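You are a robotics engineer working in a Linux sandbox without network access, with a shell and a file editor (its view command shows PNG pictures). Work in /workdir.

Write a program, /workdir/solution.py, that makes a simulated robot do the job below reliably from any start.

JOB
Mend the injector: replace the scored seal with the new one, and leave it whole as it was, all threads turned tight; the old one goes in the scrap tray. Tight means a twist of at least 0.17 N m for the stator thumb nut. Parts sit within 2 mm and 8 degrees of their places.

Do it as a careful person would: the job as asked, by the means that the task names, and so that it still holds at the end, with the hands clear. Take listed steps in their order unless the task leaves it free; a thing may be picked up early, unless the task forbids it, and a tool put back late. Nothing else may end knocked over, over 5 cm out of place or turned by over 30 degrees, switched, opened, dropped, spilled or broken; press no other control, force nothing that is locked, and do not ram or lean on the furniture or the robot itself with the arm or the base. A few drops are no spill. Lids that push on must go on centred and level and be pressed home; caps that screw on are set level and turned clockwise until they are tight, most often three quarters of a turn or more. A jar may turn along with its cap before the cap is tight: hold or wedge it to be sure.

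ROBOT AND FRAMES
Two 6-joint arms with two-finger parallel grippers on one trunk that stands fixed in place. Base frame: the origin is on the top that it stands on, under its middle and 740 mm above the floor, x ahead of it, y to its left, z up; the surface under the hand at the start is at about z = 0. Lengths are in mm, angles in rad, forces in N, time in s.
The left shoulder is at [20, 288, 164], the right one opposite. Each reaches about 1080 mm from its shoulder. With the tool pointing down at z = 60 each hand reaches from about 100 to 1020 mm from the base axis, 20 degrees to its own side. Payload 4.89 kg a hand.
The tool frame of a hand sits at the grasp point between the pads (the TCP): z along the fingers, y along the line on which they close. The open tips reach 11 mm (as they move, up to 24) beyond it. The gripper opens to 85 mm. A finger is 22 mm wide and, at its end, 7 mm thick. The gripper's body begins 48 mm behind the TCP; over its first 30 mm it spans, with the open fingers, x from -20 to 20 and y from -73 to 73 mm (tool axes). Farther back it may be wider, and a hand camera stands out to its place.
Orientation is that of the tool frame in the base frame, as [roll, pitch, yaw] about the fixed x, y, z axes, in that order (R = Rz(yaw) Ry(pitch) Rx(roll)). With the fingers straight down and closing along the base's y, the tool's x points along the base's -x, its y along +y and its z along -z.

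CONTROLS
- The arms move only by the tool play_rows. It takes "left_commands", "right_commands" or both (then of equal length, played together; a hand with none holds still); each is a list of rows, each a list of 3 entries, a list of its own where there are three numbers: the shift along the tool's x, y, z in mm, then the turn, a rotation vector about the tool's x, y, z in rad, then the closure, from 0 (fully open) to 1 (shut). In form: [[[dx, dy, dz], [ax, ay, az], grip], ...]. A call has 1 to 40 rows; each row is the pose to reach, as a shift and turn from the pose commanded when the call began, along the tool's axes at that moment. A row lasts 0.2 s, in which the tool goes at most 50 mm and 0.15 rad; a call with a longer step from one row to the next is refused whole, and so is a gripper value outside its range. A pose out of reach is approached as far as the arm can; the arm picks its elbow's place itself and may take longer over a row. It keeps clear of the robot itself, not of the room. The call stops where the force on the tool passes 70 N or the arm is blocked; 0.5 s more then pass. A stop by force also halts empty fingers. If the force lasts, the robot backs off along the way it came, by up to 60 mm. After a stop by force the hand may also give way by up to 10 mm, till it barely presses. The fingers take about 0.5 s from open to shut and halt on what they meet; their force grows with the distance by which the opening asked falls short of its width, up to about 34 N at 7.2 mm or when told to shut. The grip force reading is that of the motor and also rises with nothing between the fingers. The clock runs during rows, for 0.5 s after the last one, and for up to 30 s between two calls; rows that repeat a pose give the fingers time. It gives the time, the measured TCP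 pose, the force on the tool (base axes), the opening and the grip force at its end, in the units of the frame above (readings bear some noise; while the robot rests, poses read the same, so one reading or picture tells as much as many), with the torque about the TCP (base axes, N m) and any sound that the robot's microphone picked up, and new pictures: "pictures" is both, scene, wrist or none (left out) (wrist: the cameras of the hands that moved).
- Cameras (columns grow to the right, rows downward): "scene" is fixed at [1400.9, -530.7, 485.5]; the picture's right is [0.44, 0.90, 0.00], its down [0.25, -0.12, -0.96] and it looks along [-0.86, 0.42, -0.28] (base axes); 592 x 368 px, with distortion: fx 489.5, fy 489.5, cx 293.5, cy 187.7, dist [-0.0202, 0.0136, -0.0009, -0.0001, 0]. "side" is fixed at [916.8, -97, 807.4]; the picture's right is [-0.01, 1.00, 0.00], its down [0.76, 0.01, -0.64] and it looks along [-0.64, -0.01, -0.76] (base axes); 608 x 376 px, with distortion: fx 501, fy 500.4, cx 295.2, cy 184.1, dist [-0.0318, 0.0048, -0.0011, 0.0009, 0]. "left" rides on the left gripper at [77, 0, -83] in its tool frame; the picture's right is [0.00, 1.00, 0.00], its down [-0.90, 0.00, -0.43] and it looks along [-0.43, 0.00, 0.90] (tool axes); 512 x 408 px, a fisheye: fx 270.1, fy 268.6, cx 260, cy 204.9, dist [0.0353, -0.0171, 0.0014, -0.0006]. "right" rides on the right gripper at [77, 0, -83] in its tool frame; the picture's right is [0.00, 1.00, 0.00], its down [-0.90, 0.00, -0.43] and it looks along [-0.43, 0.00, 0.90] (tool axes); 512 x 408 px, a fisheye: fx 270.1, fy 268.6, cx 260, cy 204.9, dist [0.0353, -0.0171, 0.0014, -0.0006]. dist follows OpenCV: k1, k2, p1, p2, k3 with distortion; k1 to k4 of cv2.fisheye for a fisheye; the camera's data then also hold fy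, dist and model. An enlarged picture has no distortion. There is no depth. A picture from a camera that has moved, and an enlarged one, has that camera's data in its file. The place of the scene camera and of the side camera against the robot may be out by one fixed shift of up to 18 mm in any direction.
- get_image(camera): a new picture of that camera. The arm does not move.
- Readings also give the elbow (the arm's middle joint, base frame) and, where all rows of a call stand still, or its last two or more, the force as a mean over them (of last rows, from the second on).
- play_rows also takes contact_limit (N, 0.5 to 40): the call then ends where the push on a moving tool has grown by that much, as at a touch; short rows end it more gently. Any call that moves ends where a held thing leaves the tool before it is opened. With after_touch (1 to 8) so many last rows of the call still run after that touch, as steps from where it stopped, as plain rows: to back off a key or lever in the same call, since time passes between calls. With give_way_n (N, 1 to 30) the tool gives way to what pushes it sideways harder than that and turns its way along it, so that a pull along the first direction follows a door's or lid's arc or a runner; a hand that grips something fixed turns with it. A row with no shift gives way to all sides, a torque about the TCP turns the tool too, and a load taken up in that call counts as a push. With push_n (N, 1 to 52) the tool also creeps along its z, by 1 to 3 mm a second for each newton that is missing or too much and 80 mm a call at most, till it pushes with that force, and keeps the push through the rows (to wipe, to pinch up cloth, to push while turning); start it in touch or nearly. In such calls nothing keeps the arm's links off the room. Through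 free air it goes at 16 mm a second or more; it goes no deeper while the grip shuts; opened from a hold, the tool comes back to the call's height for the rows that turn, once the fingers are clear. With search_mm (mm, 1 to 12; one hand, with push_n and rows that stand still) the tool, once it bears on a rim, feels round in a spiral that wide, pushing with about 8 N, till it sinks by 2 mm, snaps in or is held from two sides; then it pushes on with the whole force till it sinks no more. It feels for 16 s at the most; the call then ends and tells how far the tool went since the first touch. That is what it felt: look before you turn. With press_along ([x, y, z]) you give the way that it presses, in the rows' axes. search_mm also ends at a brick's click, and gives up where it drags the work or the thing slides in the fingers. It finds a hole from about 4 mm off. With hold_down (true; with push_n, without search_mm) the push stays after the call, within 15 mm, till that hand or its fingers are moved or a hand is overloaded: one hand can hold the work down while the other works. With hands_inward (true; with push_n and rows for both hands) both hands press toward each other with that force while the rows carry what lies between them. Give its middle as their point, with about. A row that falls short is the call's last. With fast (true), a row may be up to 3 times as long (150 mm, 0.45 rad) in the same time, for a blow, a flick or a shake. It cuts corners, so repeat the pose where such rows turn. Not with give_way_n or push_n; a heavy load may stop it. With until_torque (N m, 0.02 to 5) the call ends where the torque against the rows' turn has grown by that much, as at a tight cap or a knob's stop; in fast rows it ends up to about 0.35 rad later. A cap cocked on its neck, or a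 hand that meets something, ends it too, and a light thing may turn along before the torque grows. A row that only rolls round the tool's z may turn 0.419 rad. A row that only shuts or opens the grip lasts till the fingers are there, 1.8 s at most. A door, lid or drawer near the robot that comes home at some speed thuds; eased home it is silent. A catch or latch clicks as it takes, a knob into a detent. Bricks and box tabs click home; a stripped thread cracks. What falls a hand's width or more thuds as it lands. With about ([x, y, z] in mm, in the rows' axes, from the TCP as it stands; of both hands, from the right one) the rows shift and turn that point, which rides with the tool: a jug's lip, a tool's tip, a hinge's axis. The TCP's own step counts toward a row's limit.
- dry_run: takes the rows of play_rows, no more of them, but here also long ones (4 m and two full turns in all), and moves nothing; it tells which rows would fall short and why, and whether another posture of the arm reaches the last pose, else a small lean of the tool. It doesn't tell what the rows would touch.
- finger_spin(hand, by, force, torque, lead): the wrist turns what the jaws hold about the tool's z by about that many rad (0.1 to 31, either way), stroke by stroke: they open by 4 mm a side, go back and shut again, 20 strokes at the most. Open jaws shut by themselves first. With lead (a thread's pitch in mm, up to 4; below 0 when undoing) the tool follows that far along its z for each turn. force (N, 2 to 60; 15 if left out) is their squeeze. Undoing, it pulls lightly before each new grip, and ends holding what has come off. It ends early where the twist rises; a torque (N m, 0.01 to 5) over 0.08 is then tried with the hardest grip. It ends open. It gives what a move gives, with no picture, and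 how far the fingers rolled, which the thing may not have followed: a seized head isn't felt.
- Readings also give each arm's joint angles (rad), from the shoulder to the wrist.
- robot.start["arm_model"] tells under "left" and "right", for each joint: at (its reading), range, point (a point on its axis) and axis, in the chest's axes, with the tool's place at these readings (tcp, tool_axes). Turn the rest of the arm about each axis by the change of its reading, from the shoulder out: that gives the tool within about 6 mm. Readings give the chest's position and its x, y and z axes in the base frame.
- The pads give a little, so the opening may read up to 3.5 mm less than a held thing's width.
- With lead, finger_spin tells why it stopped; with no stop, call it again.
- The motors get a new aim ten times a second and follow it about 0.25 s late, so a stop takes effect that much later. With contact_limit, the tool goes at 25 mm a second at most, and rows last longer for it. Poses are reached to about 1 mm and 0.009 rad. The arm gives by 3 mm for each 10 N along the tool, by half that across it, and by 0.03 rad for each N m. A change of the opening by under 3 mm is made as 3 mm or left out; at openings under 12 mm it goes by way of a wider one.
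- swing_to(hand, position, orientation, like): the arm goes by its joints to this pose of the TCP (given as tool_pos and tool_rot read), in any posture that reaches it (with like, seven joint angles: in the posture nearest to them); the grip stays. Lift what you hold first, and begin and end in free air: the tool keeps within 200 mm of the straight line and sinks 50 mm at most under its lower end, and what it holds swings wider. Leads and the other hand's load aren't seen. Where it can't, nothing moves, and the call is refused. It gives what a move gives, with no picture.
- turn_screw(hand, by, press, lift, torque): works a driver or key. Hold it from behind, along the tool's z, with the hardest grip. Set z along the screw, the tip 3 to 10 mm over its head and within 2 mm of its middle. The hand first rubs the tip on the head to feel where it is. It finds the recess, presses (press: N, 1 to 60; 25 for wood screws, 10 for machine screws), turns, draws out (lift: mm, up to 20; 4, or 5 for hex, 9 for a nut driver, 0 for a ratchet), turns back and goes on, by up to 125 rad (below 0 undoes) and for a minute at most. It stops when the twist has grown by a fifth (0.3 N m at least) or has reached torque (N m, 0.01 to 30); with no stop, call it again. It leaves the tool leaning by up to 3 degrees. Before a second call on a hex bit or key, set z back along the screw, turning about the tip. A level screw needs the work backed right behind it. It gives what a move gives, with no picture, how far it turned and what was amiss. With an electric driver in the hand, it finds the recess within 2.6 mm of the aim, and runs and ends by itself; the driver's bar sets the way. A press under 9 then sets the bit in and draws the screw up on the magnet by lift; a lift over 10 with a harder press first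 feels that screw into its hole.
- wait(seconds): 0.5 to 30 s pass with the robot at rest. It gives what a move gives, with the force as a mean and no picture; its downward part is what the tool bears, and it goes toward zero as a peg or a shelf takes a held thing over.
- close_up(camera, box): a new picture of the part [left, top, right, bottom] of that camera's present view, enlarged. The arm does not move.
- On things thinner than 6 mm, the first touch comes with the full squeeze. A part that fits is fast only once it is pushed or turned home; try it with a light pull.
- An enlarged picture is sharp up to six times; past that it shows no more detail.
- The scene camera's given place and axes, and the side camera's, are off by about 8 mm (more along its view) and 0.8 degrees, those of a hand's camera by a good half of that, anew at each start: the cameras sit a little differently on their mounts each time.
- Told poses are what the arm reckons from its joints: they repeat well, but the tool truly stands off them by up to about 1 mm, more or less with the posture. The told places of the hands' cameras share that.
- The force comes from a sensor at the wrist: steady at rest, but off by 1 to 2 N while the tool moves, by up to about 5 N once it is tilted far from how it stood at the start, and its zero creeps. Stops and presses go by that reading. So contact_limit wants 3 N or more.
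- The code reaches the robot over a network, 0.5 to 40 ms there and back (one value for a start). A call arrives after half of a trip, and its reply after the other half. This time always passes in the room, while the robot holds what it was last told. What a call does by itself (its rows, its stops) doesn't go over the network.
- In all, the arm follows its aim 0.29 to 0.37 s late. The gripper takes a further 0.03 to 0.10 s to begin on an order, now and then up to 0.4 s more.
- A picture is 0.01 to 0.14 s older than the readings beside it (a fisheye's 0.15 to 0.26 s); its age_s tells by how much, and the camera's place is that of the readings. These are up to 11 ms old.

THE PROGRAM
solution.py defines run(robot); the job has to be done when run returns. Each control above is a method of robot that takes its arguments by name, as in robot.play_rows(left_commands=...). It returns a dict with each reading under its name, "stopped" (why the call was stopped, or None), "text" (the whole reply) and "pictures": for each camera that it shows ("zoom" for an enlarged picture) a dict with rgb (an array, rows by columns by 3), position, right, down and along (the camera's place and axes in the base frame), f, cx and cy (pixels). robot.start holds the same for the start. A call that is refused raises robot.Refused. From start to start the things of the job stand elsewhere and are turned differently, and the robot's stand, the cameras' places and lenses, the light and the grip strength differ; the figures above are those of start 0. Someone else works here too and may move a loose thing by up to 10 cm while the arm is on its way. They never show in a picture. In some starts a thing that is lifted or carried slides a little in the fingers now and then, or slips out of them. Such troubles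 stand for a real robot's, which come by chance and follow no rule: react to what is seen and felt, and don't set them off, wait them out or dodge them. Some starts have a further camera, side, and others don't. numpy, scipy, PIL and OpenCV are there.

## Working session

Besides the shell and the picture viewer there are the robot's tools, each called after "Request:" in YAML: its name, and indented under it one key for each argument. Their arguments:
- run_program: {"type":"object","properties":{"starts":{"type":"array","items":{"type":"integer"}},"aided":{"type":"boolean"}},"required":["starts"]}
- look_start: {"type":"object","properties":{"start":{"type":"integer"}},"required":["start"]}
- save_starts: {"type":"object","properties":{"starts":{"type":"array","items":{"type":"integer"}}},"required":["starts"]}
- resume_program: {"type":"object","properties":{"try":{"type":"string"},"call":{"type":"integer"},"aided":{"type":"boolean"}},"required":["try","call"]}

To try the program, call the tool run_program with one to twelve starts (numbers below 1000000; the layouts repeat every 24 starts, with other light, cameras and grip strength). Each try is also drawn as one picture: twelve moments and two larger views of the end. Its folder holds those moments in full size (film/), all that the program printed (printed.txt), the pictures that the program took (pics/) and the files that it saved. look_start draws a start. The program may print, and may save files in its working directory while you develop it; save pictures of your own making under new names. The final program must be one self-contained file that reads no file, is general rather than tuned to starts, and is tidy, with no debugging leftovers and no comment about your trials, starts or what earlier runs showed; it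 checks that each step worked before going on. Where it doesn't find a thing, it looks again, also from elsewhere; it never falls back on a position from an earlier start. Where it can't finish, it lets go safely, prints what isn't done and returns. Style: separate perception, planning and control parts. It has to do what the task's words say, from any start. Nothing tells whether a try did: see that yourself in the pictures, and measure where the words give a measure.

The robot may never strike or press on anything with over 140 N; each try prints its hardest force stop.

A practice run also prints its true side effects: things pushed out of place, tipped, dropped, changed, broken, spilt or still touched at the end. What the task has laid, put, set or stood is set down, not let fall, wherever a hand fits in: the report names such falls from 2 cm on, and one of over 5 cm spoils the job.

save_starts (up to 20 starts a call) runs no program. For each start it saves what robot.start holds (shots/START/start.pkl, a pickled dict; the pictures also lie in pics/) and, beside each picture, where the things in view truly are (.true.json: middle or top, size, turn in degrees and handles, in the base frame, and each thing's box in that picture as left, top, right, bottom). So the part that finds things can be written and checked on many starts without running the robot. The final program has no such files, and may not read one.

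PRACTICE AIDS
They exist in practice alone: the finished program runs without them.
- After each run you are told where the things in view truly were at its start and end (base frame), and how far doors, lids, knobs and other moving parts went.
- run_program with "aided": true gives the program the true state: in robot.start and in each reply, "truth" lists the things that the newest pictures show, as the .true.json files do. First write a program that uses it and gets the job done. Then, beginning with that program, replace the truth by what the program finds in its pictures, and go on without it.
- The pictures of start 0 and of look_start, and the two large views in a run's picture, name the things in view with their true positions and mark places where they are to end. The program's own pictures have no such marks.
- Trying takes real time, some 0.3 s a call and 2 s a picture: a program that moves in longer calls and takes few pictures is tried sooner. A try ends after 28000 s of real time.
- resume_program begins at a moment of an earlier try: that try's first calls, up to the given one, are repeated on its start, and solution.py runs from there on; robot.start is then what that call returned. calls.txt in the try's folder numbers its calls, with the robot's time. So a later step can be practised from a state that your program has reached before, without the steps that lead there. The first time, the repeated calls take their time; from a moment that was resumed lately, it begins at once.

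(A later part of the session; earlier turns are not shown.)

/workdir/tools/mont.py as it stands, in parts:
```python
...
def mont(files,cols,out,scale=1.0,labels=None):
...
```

```bash
cd /workdir && ls && ls runs | tail -30 && nproc && free -g
```

```text
exp.py
pics
runs
shots
solution.py
src
start0
tools
view
003_start0
004_start0
005_start0
006_start0
007_start0
008_start0
009_start0
009_start20
010_start0
010_start20
011_start0
012_start0
013_start0
014_start20
014_start24
014_start44
015_start24
015_start25
015_start26
015_start27
015_start28
015_start29
015_start30
015_start31
015_start32
015_start33
015_start34
015_start35
2
               total        used        free      shared  buff/cache   available
Mem:               3           0           3           0           0           3
Swap:              0           0           0
```

```bash
cd /workdir && cat tools/explib.py tools/explib2.py exp.py tools/mont.py
```

```text
import numpy as np, cv2, pickle, time
from scipy.spatial.transform import Rotation as Rot
np.set_printoptions(precision=2,suppress=True,linewidth=160)
def down(yaw):
    """tool pointing down; yaw = direction of tool x (camera side) in base frame"""
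    x=np.array([np.cos(yaw),np.sin(yaw),0]);z=np.array([0,0,-1.]);return np.stack([x,np.cross(z,x),z],1)
class Arm:
    def __init__(s,robot,h):
        s.robot=robot;s.h=h;s.r=robot.start;s.g=max(0,1-s.width/85.) if s.width>84 else 1.0
    @property
    def p(s): return np.array(s.r[s.h+'_tool_pos'],float)
    @property
    def R(s): return Rot.from_euler('xyz',s.r[s.h+'_tool_rot']).as_matrix()
    @property
    def F(s): return np.array(s.r[s.h+'_ft_force'],float)
    @property
    def T(s): return np.array(s.r[s.h+'_wrist_torque'],float)
    @property
    def q(s): return np.array(s.r[s.h+'_joint angles'],float)
    @property
    def width(s): return s.r[s.h+'_grip_width']
    @property
    def yaw(s): return np.arctan2(s.R[1,0],s.R[0,0])
    def st(s,tag=''):
        print(tag,'t',s.r['clock'],'p',s.p,'yaw %.1f'%np.degrees(s.yaw),'z',s.R[:2,2]*1000,'F',s.F,'T',s.T,'w',s.width,'gf',s.r[s.h+'_grip_force'],(s.r['stopped'] or '')[:70])
    def rows(s,p=None,R=None,g=None,v=40,w=0.14,hold=0):
        p=s.p if p is None else np.array(p,float);R=s.R if R is None else R
        if g is not None:s.g=g
        d=s.R.T@(p-s.p);a=Rot.from_matrix(s.R.T@R).as_rotvec()
        n=max(1,int(np.ceil(max(np.linalg.norm(d)/v,np.linalg.norm(a)/w))))
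        rows=[[list(d*(i+1)/n),list(a*(i+1)/n),s.g] for i in range(n)]
        return rows+[rows[-1]]*hold
    def play(s,rows,**k):
        s.r=s.robot.play_rows(**{s.h+'_commands':rows},**k);return s.r
    def go(s,p=None,R=None,g=None,v=40,w=0.14,hold=0,**k):
        return s.play(s.rows(p,R,g,v,w,hold),**k)
    def grip(s,g,n=1,**k):
        s.g=g;return s.play([[[0,0,0],[0,0,0],g]]*n,**k)
    def call(s,name,**k):
        s.r=getattr(s.robot,name)(**k);return s.r
def project(c,P):
    P=np.atleast_2d(P)-c['position'];X=np.stack([P@c['right'],P@c['down'],P@c['along']],1)
    x=X[:,:2]/X[:,2:];r=np.linalg.norm(x,axis=1,keepdims=True)+1e-12
    if c.get('model')=='fisheye':
        t=np.arctan2(np.linalg.norm(X[:,:2],axis=1,keepdims=True),X[:,2:]);k=c['dist'];x=X[:,:2]/(1e-12+np.linalg.norm(X[:,:2],axis=1,keepdims=True))*t*(1+k[0]*t**2+k[1]*t**4+k[2]*t**6+k[3]*t**8)
    elif c.get('model')=='radial':
        k=c['dist'];x=x*(1+k[0]*r**2+k[1]*r**4)
    return x*[c['f'],c.get('fy',c['f'])]+[c['cx'],c['cy']]
def zoom(robot,cam,c,P,half):
    u,v=project(c,P)[0]
    return robot.close_up(camera=cam,box=[max(0,int(u-half)),max(0,int(v-half)),min(c['rgb'].shape[1],int(u+half)),min(c['rgb'].shape[0],int(v+half))])['pictures']['zoom']
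def find(tr,name): return [t for t in tr if t['name']==name]
def extra(r):
    return ' | '.join(l for l in r['text'].split('\n') if not l.startswith(('left_','right_','chest','clock')))
from scipy.optimize import least_squares
from scipy import ndimage as ndi
def sample(c,img,P):
    uv=project(c,P.reshape(-1,3)).reshape(P.shape[:-1]+(2,)).astype(np.float32)
    return cv2.remap(img,uv[...,0],uv[...,1],cv2.INTER_LINEAR,borderMode=cv2.BORDER_REPLICATE)
def rect(c,img,C,z,half,res):
    g=np.arange(-half,half+1e-6,res);X,Y=np.meshgrid(C[0]+g,C[1]+g);return sample(c,img,np.dstack([X,Y,X*0+z])),X,Y
def circ(c,img,xy,z,R):
    for it in range(3):
        a=np.linspace(0,2*np.pi,48,endpoint=False);r=np.arange(R-1.4,R+1.4,.05)
        P=np.dstack([xy[0]+np.cos(a)[:,None]*r,xy[1]+np.sin(a)[:,None]*r,np.full((48,len(r)),z)])
        g=ndi.gaussian_filter1d(sample(c,img,P),3,axis=1,order=1);rr=r[g.argmax(1)]
        A=np.c_[np.cos(a),np.sin(a),np.ones(48)];w=np.ones(48)
        for k in range(8):
            s=np.linalg.lstsq(A*w[:,None],rr*w,rcond=None)[0];e=rr-A@s;w=1/np.sqrt(1+(e/.1)**2)
        xy=xy+s[:2]
    return xy,s[2],np.mean(abs(e)<.2)
def model(x,y,yaw):
    return np.array([[x+30*np.cos(yaw+k*2*np.pi/3),y+30*np.sin(yaw+k*2*np.pi/3),114] for k in range(3)]+[[x+10.6*np.cos(yaw+np.pi/6+k*np.pi/3),y+10.6*np.sin(yaw+np.pi/6+k*np.pi/3),100] for k in range(6)])
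def fix(c,x):
    A=np.stack([c['right'],c['down'],c['along']],1);B=A@Rot.from_rotvec(np.array(x[3:6])/1000).as_matrix()
    return dict(c,position=c['position']+A@x[:3],right=B[:,0],down=B[:,1],along=B[:,2])
class Hand(Arm):
    def __init__(s,robot,h):
        Arm.__init__(s,robot,h);s.cp=s.p;s.cR=s.R;s.data=[];s.x=np.zeros(6)
        s.lens=robot.get_image(camera=h)['pictures'][h]
    def heading(s): return -s.q[0] if s.h=='left' else s.q[0]
    def roll(s): return s.q[6]*(1 if s.h=='left' else -1)
    def move(s,p=None,dyaw=0,w=None,v=40,hold=0,**k):
        p=s.cp if p is None else np.array(p,float)
        if w is not None:s.g=1-w/85
        y0=np.arctan2(s.cR[1,0],s.cR[0,0]);d=p-s.cp
        n=max(1,int(np.ceil(max(np.linalg.norm(d)/v,abs(dyaw)/.135))))
        rows=[[list(s.cR.T@d*(i+1)/n),list(Rot.from_matrix(s.cR.T@down(y0+dyaw*(i+1)/n)).as_rotvec()),s.g] for i in range(n)]
        s.play(rows+rows[-1:]*hold,**k)
        if s.r['stopped']:
            u=d/np.linalg.norm(d);p=s.cp+u*(u@(s.p-s.cp))
        s.cp=p;s.cR=down(y0+dyaw)
    def to(s,p,yaw,**k):
        y0=np.arctan2(s.cR[1,0],s.cR[0,0]);d=(yaw-y0+s.roll()+np.pi)%(2*np.pi)-np.pi-s.roll()
        if abs(d)>3: s.move((s.cp+p)/2,d/2);d/=2
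        s.move(p,d,**k)
    def jaw(s,w): s.grip(1-w/85)
    def shot(s,tag,P,half):
        c=dict(s.lens);R=s.R
        c.update(position=s.p+R@[77,0,-83],right=R@[0,1,0],down=R@[-.9,0,-.43],along=R@[-.43,0,.9]);c=fix(c,s.x)
        u,v=project(c,P)[0]
        r=s.robot.close_up(camera=s.h,box=[max(0,int(u-half)),max(0,int(v-half)),min(512,int(u+half)),min(408,int(v+half))])
        s.data.append(dict(tag=tag,P=np.array(P),cp=s.cp,p=s.p,R=s.R,q=s.q,z=r['pictures']['zoom'],truth=r.get('truth'),x=s.x));return r['pictures']['zoom']
    def save(s): pickle.dump(s.data,open('data.pkl','wb'))
    def truth(s,name):
        r=s.robot.get_image(camera=s.h);print('   truth',[(t['name'][:6],t['centre'],t['yaw'],t['tilt']) for t in r.get('truth',[]) if name in t['name'] and 'centre' in t])
def calibrate(pics,C,yaw):
    x=np.r_[np.zeros(6),C[:2],yaw]
    for it in range(3):
        M=model(*x[6:]);obs=[]
        for i,c0 in enumerate(pics):
            c=fix(c0,x);img=c['rgb'][...,0].astype(np.float32);sc=0
            for P in M:
                im,X,Y=rect(c,np.log(img+8),P,P[2],14 if it==0 else 6,.25);sc=sc+ndi.gaussian_filter(im,14)-ndi.gaussian_filter(im,6)
            j=np.unravel_index(sc.argmax(),sc.shape);off=np.array([X[j]-P[0],Y[j]-P[1]])
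            for k,P in enumerate(M):
                xy,r,q=circ(c,img,P[:2]+off,P[2],3.4 if k<3 else 2.6)
                if q>.7:obs.append((i,k,project(c,[*xy,P[2]])[0]))
        f=lambda x:np.concatenate([(project(fix(pics[i],x),model(*x[6:])[k])[0]-uv)/pics[i]['f']*150 for i,k,uv in obs]+[x[:6]*.02])
        r=least_squares(f,x,loss='soft_l1',f_scale=.4);x=r.x;print('cal',x,len(obs),r.fun.std())
    return x
def seal_pose(c,P,half=30):
    img=c['rgb'].astype(np.float32);im,X,Y=rect(c,img,P,P[2],half,.1)
    m=(im[...,0]-im[...,2])/(im[...,0]+im[...,2]+10)>.15
    l,n=ndi.label(m);m=ndi.binary_fill_holes(l==np.argmax(np.bincount(l.ravel())[1:])+1);d=ndi.distance_transform_edt(m);j=np.unravel_index(d.argmax(),d.shape)
    inner=np.hypot(X-X[j],Y-Y[j])<12.5;g=im[...,0];dark=inner&(g<.7*np.median(g[inner]))
    l,n=ndi.label(dark);ids=np.argsort(-np.bincount(l.ravel())[1:])[:3]+1
    Q=np.array([X[l==i].mean()+1j*Y[l==i].mean() for i in ids]);c0=Q.mean();ang=np.angle(((Q-c0)**3).sum())/3
    print('  seal',np.round(c0,2),np.degrees(ang).round(1),abs(Q-c0));return np.array([c0.real,c0.imag]),ang
def stator_pose(c,P,yaw):
    img=c['rgb'][...,0].astype(np.float32);M=model(P[0],P[1],yaw)[3:];sc=0
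    for Q in M:
        im,X,Y=rect(c,np.log(img+8),Q,P[2],8,.25);sc=sc+ndi.gaussian_filter(im,14)-ndi.gaussian_filter(im,6)
    j=np.unravel_index(sc.argmax(),sc.shape);off=np.array([X[j]-Q[0],Y[j]-Q[1]])
    Q=np.array([circ(c,img,q[:2]+off,P[2],2.6)[0]@[1,1j] for q in M]);c0=Q.mean();ang=yaw+np.angle(((Q-c0)/((M[:,:2]-P[:2])@[1,1j])).sum())
    print('  stator',np.round(c0,2),np.degrees(ang).round(1),abs(Q-c0).mean());return np.array([c0.real,c0.imag]),ang
def nut_pose(c,P):
    img=c['rgb'][...,0].astype(np.float32);im,X,Y=rect(c,np.log(img+8),P,P[2],7,.25);sc=ndi.gaussian_filter(im,18)-ndi.gaussian_filter(im,8)
    j=np.unravel_index(sc.argmax(),sc.shape);o=circ(c,img,np.array([X[j],Y[j]]),P[2],3.4);print('  nut',o);return o[0]
def wrap(a,p=2*np.pi): return (a+p/2)%p-p/2
def run(robot):
    arms={h:Arm(robot,h) for h in('left','right')};cmd={};n=24
    for h,a in arms.items():
        W0=a.p+[0,0,242];W=np.r_[W0[:2],700.];d=np.array([200,0])-W[:2]
        yaw=np.arctan2(-d[1],-d[0]);tilt=np.clip(np.arctan2(np.linalg.norm(d)+60,700)-np.radians(15),0,.6)
        roll=a.q[6]*(1 if h=='left' else -1);goal=np.clip((roll+yaw-a.yaw+np.pi)%(2*np.pi)-np.pi,-2.8,2.8);dy=goal-roll;rows=[]
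        for i in range(1,n+1):
            R=down(a.yaw+dy*i/n)@Rot.from_rotvec([0,-tilt*(i/n)**2,0]).as_matrix();p=W0+(W-W0)*min(1,2.5*i/n)+242*R[:,2]
            rows.append([list(a.R.T@(p-a.p)),list(Rot.from_matrix(a.R.T@R).as_rotvec()),0])
        try: a.play(rows[:12]);a.play([[list(a.R.T@(a0+R0@np.array(r[0])-a.p)),list(Rot.from_matrix(a.R.T@R0@Rot.from_rotvec(r[1]).as_matrix()).as_rotvec()),0] for a0,R0 in [(Arm(robot,h).p,Arm(robot,h).R)] for r in rows[12:]+rows[-1:]*2]);
        except robot.Refused as e:print(e)
        if a.r['stopped']:a.st()
    pics={};truth={}
    for c in robot.start['pictures']:
        r=robot.get_image(camera=c);pics[c]=r['pictures'][c]
        for t in r['truth']+robot.start['truth']:truth[t['name']]=t
    pickle.dump((pics,truth,a.r,robot.start),open('survey.pkl','wb'))
import cv2,sys,numpy as np
def mont(files,cols,out,scale=1.0,labels=None):
    ims=[]
    for i,f in enumerate(files):
        im=cv2.imread(f) if isinstance(f,str) else f
        if im is None: im=np.zeros((100,100,3),np.uint8)
        im=cv2.resize(im,None,fx=scale,fy=scale,interpolation=cv2.INTER_AREA if scale<1 else cv2.INTER_CUBIC)
        lab=labels[i] if labels else (f[-28:] if isinstance(f,str) else str(i))
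        cv2.putText(im,lab,(3,12),0,0.4,(0,255,255),1)
        ims.append(im)
    H=max(i.shape[0] for i in ims);W=max(i.shape[1] for i in ims)
    rows=(len(ims)+cols-1)//cols
    M=np.zeros((rows*H,cols*W,3),np.uint8)
    for i,im in enumerate(ims):
        r,c=divmod(i,cols);M[r*H:r*H+im.shape[0],c*W:c*W+im.shape[1]]=im
    cv2.imwrite(out,M)
if __name__=='__main__':
    mont(sys.argv[4:],int(sys.argv[2]),sys.argv[1],float(sys.argv[3]))
```

Request:
run_program:
  starts: [36,37,38,39,40,41,42,43,44,45,46,47]
  aided: true

```text
start 36: the program ran to its end; ended at 13 s after 8 calls; force stops 0; side effects: none; picture: runs/016_start36/film.png
truly, at the start (base frame, mm): new seal middle [52.0, 154.0, 4.0], turned 98.0 degrees; valve stator middle [189.0, 170.0, 81.0], turned -127.0 degrees; stator thumb nut middle [213.0, 152.0, 99.0], turned -127.0 degrees; stator thumb nut middle [193.0, 200.0, 99.0], turned -127.0 degrees; stator thumb nut middle [162.0, 158.0, 99.0], turned -127.0 degrees; scrap top [313.0, 352.0, 4.0], turned -127.0 degrees
truly, at the end (base frame, mm): new seal middle [52.0, 154.0, 4.0], turned 98.0 degrees; valve stator middle [189.0, 170.0, 81.0], turned -127.0 degrees; stator thumb nut middle [213.0, 152.0, 99.0], turned -127.0 degrees; stator thumb nut middle [193.0, 200.0, 99.0], turned -127.0 degrees; stator thumb nut middle [162.0, 158.0, 99.0], turned -127.0 degrees; scrap top [313.0, 352.0, 4.0], turned -127.0 degrees

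start 37: the program ran to its end; ended at 13 s after 8 calls; force stops 0; side effects: none; picture: runs/016_start37/film.png
truly, at the start (base frame, mm): new seal middle [75.0, 120.0, 4.0], turned -106.0 degrees; valve stator middle [156.0, 50.0, 81.0], turned 56.0 degrees; stator thumb nut middle [131.0, 67.0, 99.0], turned 56.0 degrees; stator thumb nut middle [154.0, 20.0, 99.0], turned 56.0 degrees; stator thumb nut middle [183.0, 63.0, 99.0], turned 56.0 degrees; scrap top [41.0, -138.0, 4.0], turned 56.0 degrees
truly, at the end (base frame, mm): new seal middle [75.0, 120.0, 4.0], turned -106.0 degrees; valve stator middle [156.0, 50.0, 81.0], turned 56.0 degrees; stator thumb nut middle [131.0, 67.0, 99.0], turned 56.0 degrees; stator thumb nut middle [154.0, 20.0, 99.0], turned 56.0 degrees; stator thumb nut middle [183.0, 63.0, 99.0], turned 56.0 degrees; scrap top [41.0, -138.0, 4.0], turned 56.0 degrees

start 38: the program ran to its end; ended at 13 s after 8 calls; force stops 0; side effects: none; picture: runs/016_start38/film.png
truly, at the start (base frame, mm): new seal middle [234.0, -304.0, 4.0], turned -135.0 degrees; valve stator middle [265.0, -145.0, 81.0], turned -91.0 degrees; stator thumb nut middle [295.0, -145.0, 99.0], turned -91.0 degrees; stator thumb nut middle [251.0, -118.0, 99.0], turned -91.0 degrees; stator thumb nut middle [250.0, -170.0, 99.0], turned -91.0 degrees; scrap top [259.0, 76.0, 4.0], turned -91.0 degrees; lint free wipes box middle [646.0, -602.0, 35.0], turned -84.0 degrees; leaflet middle [548.0, -273.0, 133.0], turned -98.0 degrees; amber bottle middle [631.0, -887.0, 88.0], turned -10.0 degrees; amber bottle middle [663.0, 248.0, 50.0], turned -100.0 degrees; injector body middle [265.0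, -145.0, 49.0], turned -91.0 degrees; chemical jar middle [501.0, -894.0, 43.0], turned 6.0 degrees
truly, at the end (base frame, mm): new seal middle [234.0, -304.0, 4.0], turned -135.0 degrees; valve stator middle [265.0, -145.0, 81.0], turned -91.0 degrees; stator thumb nut middle [295.0, -145.0, 99.0], turned -91.0 degrees; stator thumb nut middle [251.0, -118.0, 99.0], turned -91.0 degrees; stator thumb nut middle [250.0, -170.0, 99.0], turned -91.0 degrees; scrap top [259.0, 76.0, 4.0], turned -91.0 degrees

start 39: the program ran to its end; ended at 13 s after 8 calls; force stops 0; side effects: none; picture: runs/016_start39/film.png
truly, at the start (base frame, mm): new seal middle [171.0, 306.0, 4.0], turned -156.0 degrees; valve stator middle [138.0, 63.0, 81.0], turned 86.0 degrees; stator thumb nut middle [108.0, 65.0, 99.0], turned 86.0 degrees; stator thumb nut middle [151.0, 36.0, 99.0], turned 86.0 degrees; stator thumb nut middle [155.0, 88.0, 99.0], turned 86.0 degrees; scrap top [132.0, -157.0, 4.0], turned 86.0 degrees; injector body middle [138.0, 63.0, 49.0], turned 86.0 degrees
truly, at the end (base frame, mm): new seal middle [171.0, 306.0, 4.0], turned -156.0 degrees; valve stator middle [138.0, 63.0, 81.0], turned 86.0 degrees; stator thumb nut middle [108.0, 65.0, 99.0], turned 86.0 degrees; stator thumb nut middle [151.0, 36.0, 99.0], turned 86.0 degrees; stator thumb nut middle [155.0, 88.0, 99.0], turned 86.0 degrees; scrap top [132.0, -157.0, 4.0], turned 86.0 degrees

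start 40: the program ran to its end; ended at 14 s after 8 calls; force stops 0; side effects: none; picture: runs/016_start40/film.png
truly, at the start (base frame, mm): new seal middle [97.0, 190.0, 4.0], turned -131.0 degrees; valve stator middle [136.0, 45.0, 81.0], turned 89.0 degrees; stator thumb nut middle [106.0, 45.0, 99.0], turned 89.0 degrees; stator thumb nut middle [151.0, 19.0, 99.0], turned 89.0 degrees; stator thumb nut middle [152.0, 71.0, 99.0], turned 89.0 degrees; scrap top [144.0, -175.0, 4.0], turned 89.0 degrees
truly, at the end (base frame, mm): new seal middle [97.0, 190.0, 4.0], turned -131.0 degrees; valve stator middle [136.0, 45.0, 81.0], turned 89.0 degrees; stator thumb nut middle [106.0, 45.0, 99.0], turned 89.0 degrees; stator thumb nut middle [151.0, 19.0, 99.0], turned 89.0 degrees; stator thumb nut middle [152.0, 71.0, 99.0], turned 89.0 degrees; scrap top [144.0, -175.0, 4.0], turned 89.0 degrees

start 41: the program ran to its end; ended at 13 s after 8 calls; force stops 0; side effects: none; picture: runs/016_start41/film.png
truly, at the start (base frame, mm): new seal middle [359.0, -243.0, 4.0], turned 135.0 degrees; valve stator middle [245.0, -137.0, 81.0], turned -58.0 degrees; stator thumb nut middle [271.0, -121.0, 99.0], turned -58.0 degrees; stator thumb nut middle [219.0, -123.0, 99.0], turned -58.0 degrees; stator thumb nut middle [246.0, -167.0, 99.0], turned -58.0 degrees; scrap top [119.0, 44.0, 4.0], turned -58.0 degrees; leaflet middle [551.0, -17.0, 133.0], turned -68.0 degrees; injector body middle [245.0, -137.0, 49.0], turned -58.0 degrees
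truly, at the end (base frame, mm): new seal middle [359.0, -243.0, 4.0], turned 135.0 degrees; valve stator middle [245.0, -137.0, 81.0], turned -58.0 degrees; stator thumb nut middle [271.0, -121.0, 99.0], turned -58.0 degrees; stator thumb nut middle [219.0, -123.0, 99.0], turned -58.0 degrees; stator thumb nut middle [246.0, -167.0, 99.0], turned -58.0 degrees; scrap top [119.0, 44.0, 4.0], turned -58.0 degrees; leaflet middle [551.0, -17.0, 133.0], turned -68.0 degrees

start 42: the program ran to its end; ended at 13 s after 8 calls; force stops 0; side effects: none; picture: runs/016_start42/film.png
truly, at the start (base frame, mm): new seal middle [210.0, 168.0, 4.0], turned 124.0 degrees; valve stator middle [156.0, 20.0, 81.0], turned 80.0 degrees; stator thumb nut middle [126.0, 25.0, 99.0], turned 80.0 degrees; stator thumb nut middle [166.0, -8.0, 99.0], turned 80.0 degrees; stator thumb nut middle [175.0, 43.0, 99.0], turned 80.0 degrees; scrap top [129.0, -198.0, 4.0], turned 80.0 degrees
truly, at the end (base frame, mm): new seal middle [210.0, 168.0, 4.0], turned 124.0 degrees; valve stator middle [156.0, 20.0, 81.0], turned 80.0 degrees; stator thumb nut middle [126.0, 25.0, 99.0], turned 80.0 degrees; stator thumb nut middle [166.0, -8.0, 99.0], turned 80.0 degrees; stator thumb nut middle [175.0, 43.0, 99.0], turned 80.0 degrees; scrap top [129.0, -198.0, 4.0], turned 80.0 degrees

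start 43: the program ran to its end; ended at 13 s after 8 calls; force stops 0; side effects: none; picture: runs/016_start43/film.png
truly, at the start (base frame, mm): new seal middle [8.0, 194.0, 4.0], turned 31.0 degrees; valve stator middle [164.0, 184.0, 81.0], turned -123.0 degrees; stator thumb nut middle [189.0, 168.0, 99.0], turned -123.0 degrees; stator thumb nut middle [165.0, 214.0, 99.0], turned -123.0 degrees; stator thumb nut middle [137.0, 170.0, 99.0], turned -123.0 degrees; scrap top [275.0, 374.0, 4.0], turned -123.0 degrees; leaflet middle [445.0, 89.0, 133.0], turned -137.0 degrees; amber bottle middle [709.0, 308.0, 50.0], turned -132.0 degrees; injector body middle [164.0, 184.0, 49.0], turned -123.0 degrees
truly, at the end (base frame, mm): new seal middle [8.0, 194.0, 4.0], turned 31.0 degrees; valve stator middle [164.0, 184.0, 81.0], turned -123.0 degrees; stator thumb nut middle [189.0, 168.0, 99.0], turned -123.0 degrees; stator thumb nut middle [165.0, 214.0, 99.0], turned -123.0 degrees; stator thumb nut middle [137.0, 170.0, 99.0], turned -123.0 degrees; scrap top [275.0, 374.0, 4.0], turned -123.0 degrees; leaflet middle [445.0, 89.0, 133.0], turned -137.0 degrees

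start 44: the program ran to its end; ended at 13 s after 8 calls; force stops 0; side effects: none; picture: runs/016_start44/film.png
truly, at the start (base frame, mm): new seal middle [397.0, -155.0, 4.0], turned -135.0 degrees; valve stator middle [279.0, -122.0, 81.0], turned -84.0 degrees; stator thumb nut middle [309.0, -119.0, 99.0], turned -84.0 degrees; stator thumb nut middle [261.0, -98.0, 99.0], turned -84.0 degrees; stator thumb nut middle [267.0, -150.0, 99.0], turned -84.0 degrees; scrap top [246.0, 95.0, 4.0], turned -84.0 degrees; leaflet middle [617.0, 8.0, 133.0], turned -88.0 degrees; scrap tray middle [246.0, 95.0, 13.0], turned -84.0 degrees; amber bottle middle [624.0, 317.0, 50.0], turned -93.0 degrees; lint free wipes box middle [715.0, -528.0, 35.0], turned -77.0 degrees; injector body middle [279.0, -122.0, 49.0], turned -84.0 degrees
truly, at the end (base frame, mm): new seal middle [397.0, -155.0, 4.0], turned -135.0 degrees; valve stator middle [279.0, -122.0, 81.0], turned -84.0 degrees; stator thumb nut middle [309.0, -119.0, 99.0], turned -84.0 degrees; stator thumb nut middle [261.0, -98.0, 99.0], turned -84.0 degrees; stator thumb nut middle [267.0, -150.0, 99.0], turned -84.0 degrees; scrap top [246.0, 95.0, 4.0], turned -84.0 degrees; leaflet middle [617.0, 8.0, 133.0], turned -88.0 degrees

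start 45: the program ran to its end; ended at 13 s after 8 calls; force stops 0; side effects: none; picture: runs/016_start45/film.png
truly, at the start (base frame, mm): new seal middle [260.0, -291.0, 4.0], turned 0.0 degrees; valve stator middle [267.0, -130.0, 81.0], turned -85.0 degrees; stator thumb nut middle [296.0, -127.0, 99.0], turned -85.0 degrees; stator thumb nut middle [249.0, -105.0, 99.0], turned -85.0 degrees; stator thumb nut middle [254.0, -157.0, 99.0], turned -85.0 degrees; scrap top [237.0, 88.0, 4.0], turned -85.0 degrees; leaflet middle [547.0, -219.0, 133.0], turned -99.0 degrees; lint free wipes box middle [696.0, -542.0, 35.0], turned -78.0 degrees; amber bottle middle [619.0, 304.0, 50.0], turned -94.0 degrees
truly, at the end (base frame, mm): new seal middle [260.0, -291.0, 4.0], turned 0.0 degrees; valve stator middle [267.0, -130.0, 81.0], turned -85.0 degrees; stator thumb nut middle [296.0, -127.0, 99.0], turned -85.0 degrees; stator thumb nut middle [249.0, -105.0, 99.0], turned -85.0 degrees; stator thumb nut middle [254.0, -157.0, 99.0], turned -85.0 degrees; scrap top [237.0, 88.0, 4.0], turned -85.0 degrees

start 46: the program ran to its end; ended at 13 s after 8 calls; force stops 0; side effects: none; picture: runs/016_start46/film.png
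truly, at the start (base frame, mm): new seal middle [47.0, 171.0, 4.0], turned -163.0 degrees; valve stator middle [137.0, 17.0, 81.0], turned 103.0 degrees; stator thumb nut middle [107.0, 10.0, 99.0], turned 103.0 degrees; stator thumb nut middle [157.0, -5.0, 99.0], turned 103.0 degrees; stator thumb nut middle [146.0, 45.0, 99.0], turned 103.0 degrees; scrap top [195.0, -196.0, 4.0], turned 103.0 degrees
truly, at the end (base frame, mm): new seal middle [47.0, 171.0, 4.0], turned -163.0 degrees; valve stator middle [137.0, 17.0, 81.0], turned 103.0 degrees; stator thumb nut middle [107.0, 10.0, 99.0], turned 103.0 degrees; stator thumb nut middle [157.0, -5.0, 99.0], turned 103.0 degrees; stator thumb nut middle [146.0, 45.0, 99.0], turned 103.0 degrees; scrap top [195.0, -196.0, 4.0], turned 103.0 degrees

start 47: the program ran to its end; ended at 13 s after 8 calls; force stops 0; side effects: none; picture: runs/016_start47/film.png
truly, at the start (base frame, mm): new seal middle [81.0, -124.0, 4.0], turned -112.0 degrees; valve stator middle [221.0, -124.0, 81.0], turned -59.0 degrees; stator thumb nut middle [247.0, -108.0, 99.0], turned -59.0 degrees; stator thumb nut middle [195.0, -109.0, 99.0], turned -59.0 degrees; stator thumb nut middle [222.0, -154.0, 99.0], turned -59.0 degrees; scrap top [98.0, 59.0, 4.0], turned -59.0 degrees; leaflet middle [409.0, -58.0, 133.0], turned -63.0 degrees; injector body middle [221.0, -124.0, 49.0], turned -59.0 degrees
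truly, at the end (base frame, mm): new seal middle [81.0, -124.0, 4.0], turned -112.0 degrees; valve stator middle [221.0, -124.0, 81.0], turned -59.0 degrees; stator thumb nut middle [247.0, -108.0, 99.0], turned -59.0 degrees; stator thumb nut middle [195.0, -109.0, 99.0], turned -59.0 degrees; stator thumb nut middle [222.0, -154.0, 99.0], turned -59.0 degrees; scrap top [98.0, 59.0, 4.0], turned -59.0 degrees; leaflet middle [409.0, -58.0, 133.0], turned -63.0 degrees
```

```bash
cd /workdir && mkdir -p data && cat > tools/ld.py <<'E'
import pickle,glob,json,numpy as np,sys
sys.path.insert(0,'/workdir/tools')
def survey(s):
    return pickle.load(open(f'/workdir/data/survey{s}.pkl','rb'))
E
for s in $(seq 24 47); do cp runs/01[56]_start$s/survey.pkl data/survey$s.pkl; done
python3 - <<'E'
import sys;sys.path.insert(0,'tools')
from ld import *;from mont import mont
for g in range(4):
    ims=[];lab=[]
    for s in range(24+6*g,30+6*g):
        p,t,r,st=survey(s)
        for c in('left','right'):ims.append(p[c]['rgb'][...,::-1].copy());lab.append(f'{s} {c}')
    mont(ims,4,f'view/sv{g}.png',1.0,lab)
for s in range(24,48):
    p,t,r,st=survey(s);print(s,list(p),st['left_tool_pos'],st['right_tool_pos'],np.round(st['left_tool_rot'],2),np.round(st['right_tool_rot'],2),st['left_joint angles'][0],st['right_joint angles'][0],st['chest position'])
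E
```

```text
24 ['scene', 'right', 'left', 'side'] [559.3, 44.5, 328.7] [362.0, -307.1, 310.9] [-3.14  0.   -3.14] [ 3.14  0.   -3.14] 0.429 -0.072 [-0.0, 0.0, 164.0]
25 ['scene', 'right', 'left', 'side'] [466.4, 398.3, 371.4] [554.2, -86.7, 349.4] [3.14 0.   3.14] [-3.14 -0.    3.14] -0.283 0.367 [-0.1, 0.1, 164.0]
26 ['scene', 'right', 'left', 'side'] [475.2, -14.0, 389.9] [464.9, -551.3, 334.3] [-3.14  0.   -3.14] [ 3.14 -0.   -3.14] 0.583 -0.634 [-0.1, 0.1, 163.9]
27 ['scene', 'right', 'left', 'side'] [547.0, 124.8, 346.2] [625.6, -436.7, 360.1] [3.14 0.   3.14] [3.14 0.   3.14] 0.307 -0.269 [-0.1, -0.1, 163.8]
28 ['scene', 'right', 'left', 'side'] [432.6, 484.1, 365.6] [468.2, 78.3, 361.1] [3.14 0.   3.14] [-3.14  0.    3.14] -0.532 0.675 [-0.1, -0.0, 163.8]
29 ['scene', 'right', 'left', 'side'] [554.0, 88.5, 336.5] [340.7, -186.4, 370.3] [3.14 0.   3.14] [ 3.14 -0.    3.14] 0.365 0.316 [-0.3, 0.1, 163.9]
30 ['scene', 'right', 'left', 'side'] [474.4, -6.5, 389.8] [439.9, -491.5, 349.7] [-3.14  0.   -3.14] [-3.14  0.    3.14] 0.572 -0.539 [-0.0, 0.1, 163.9]
31 ['scene', 'right', 'left', 'side'] [316.0, 225.5, 395.6] [653.3, -281.8, 271.8] [-3.14  0.   -3.14] [3.14 0.   3.14] 0.22 0.007 [-0.2, -0.2, 164.0]
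32 ['scene', 'right', 'left', 'side'] [561.1, -10.0, 326.2] [584.2, -486.0, 377.8] [-3.14  0.    3.14] [3.14 0.   3.14] 0.504 -0.382 [0.0, 0.0, 164.0]
33 ['scene', 'right', 'left', 'side'] [462.4, 494.1, 294.2] [386.3, 42.2, 301.0] [3.14 0.   3.14] [3.14 0.   3.14] -0.517 0.717 [-0.1, -0.1, 163.8]
34 ['scene', 'right', 'left', 'side'] [526.6, 527.6, 360.7] [555.0, -84.3, 331.4] [ 3.14  0.   -3.14] [ 3.14  0.   -3.14] -0.51 0.37 [-0.1, 0.0, 163.9]
35 ['scene', 'right', 'left', 'side'] [312.2, 784.1, 364.7] [560.5, 7.4, 311.3] [ 3.14  0.   -3.14] [3.14 0.   3.14] -1.272 0.501 [-0.1, 0.0, 164.0]
36 ['scene', 'right', 'left', 'side'] [464.5, 554.0, 395.3] [653.4, -282.2, 272.1] [-3.14  0.    3.14] [-3.14  0.    3.14] -0.641 0.007 [0.0, 0.1, 164.2]
37 ['scene', 'right', 'left', 'side'] [550.6, 340.0, 399.0] [653.4, -282.0, 271.8] [-3.14  0.    3.14] [3.14 0.   3.14] -0.112 0.007 [0.0, 0.0, 164.0]
38 ['scene', 'right', 'left', 'side'] [558.9, -51.5, 324.3] [559.9, -574.2, 338.1] [3.14 0.   3.14] [3.14 0.   3.14] 0.562 -0.559 [0.1, 0.1, 164.1]
39 ['scene', 'right', 'left', 'side'] [408.0, 551.7, 398.3] [474.2, -28.7, 298.5] [3.14 0.   3.14] [3.14 0.   3.14] -0.731 0.52 [-0.1, 0.1, 164.2]
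40 ['scene', 'right', 'left', 'side'] [620.4, 437.2, 364.7] [558.2, -51.7, 328.0] [ 3.14  0.   -3.14] [3.14 0.   3.14] -0.272 0.419 [-0.1, 0.2, 163.9]
41 ['scene', 'right', 'left', 'side'] [470.3, -65.1, 392.1] [404.9, -464.1, 391.2] [ 3.14  0.   -3.14] [3.14 0.   3.14] 0.656 -0.522 [-0.0, -0.0, 164.2]
42 ['scene', 'right', 'left', 'side'] [625.2, 294.8, 297.1] [544.1, -137.3, 361.6] [3.14 0.   3.14] [ 3.14 -0.   -3.14] -0.016 0.283 [-0.1, 0.0, 164.0]
43 ['scene', 'right', 'left', 'side'] [421.1, 582.5, 381.2] [467.4, 82.5, 327.8] [3.14 0.   3.14] [3.14 0.   3.14] -0.768 0.681 [0.0, 0.1, 164.0]
44 ['scene', 'right', 'left', 'side'] [467.3, 82.8, 358.7] [510.2, -404.6, 383.3] [-3.14  0.    3.14] [-3.14  0.    3.14] 0.436 -0.269 [-0.2, -0.1, 164.1]
45 ['scene', 'right', 'left', 'side'] [560.2, 27.7, 370.1] [487.2, -518.0, 358.8] [-3.14  0.    3.14] [3.14 0.   3.14] 0.454 -0.538 [-0.1, 0.1, 164.0]
46 ['scene', 'right', 'left', 'side'] [520.3, 209.9, 358.3] [533.4, -173.8, 347.8] [ 3.14  0.   -3.14] [ 3.14  0.   -3.14] 0.161 0.225 [-0.0, -0.0, 164.0]
47 ['scene', 'right', 'left', 'side'] [386.6, -35.3, 373.1] [451.5, -502.9, 306.5] [-3.14  0.   -3.14] [-3.14  0.    3.14] 0.707 -0.552 [0.1, -0.3, 164.1]
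```

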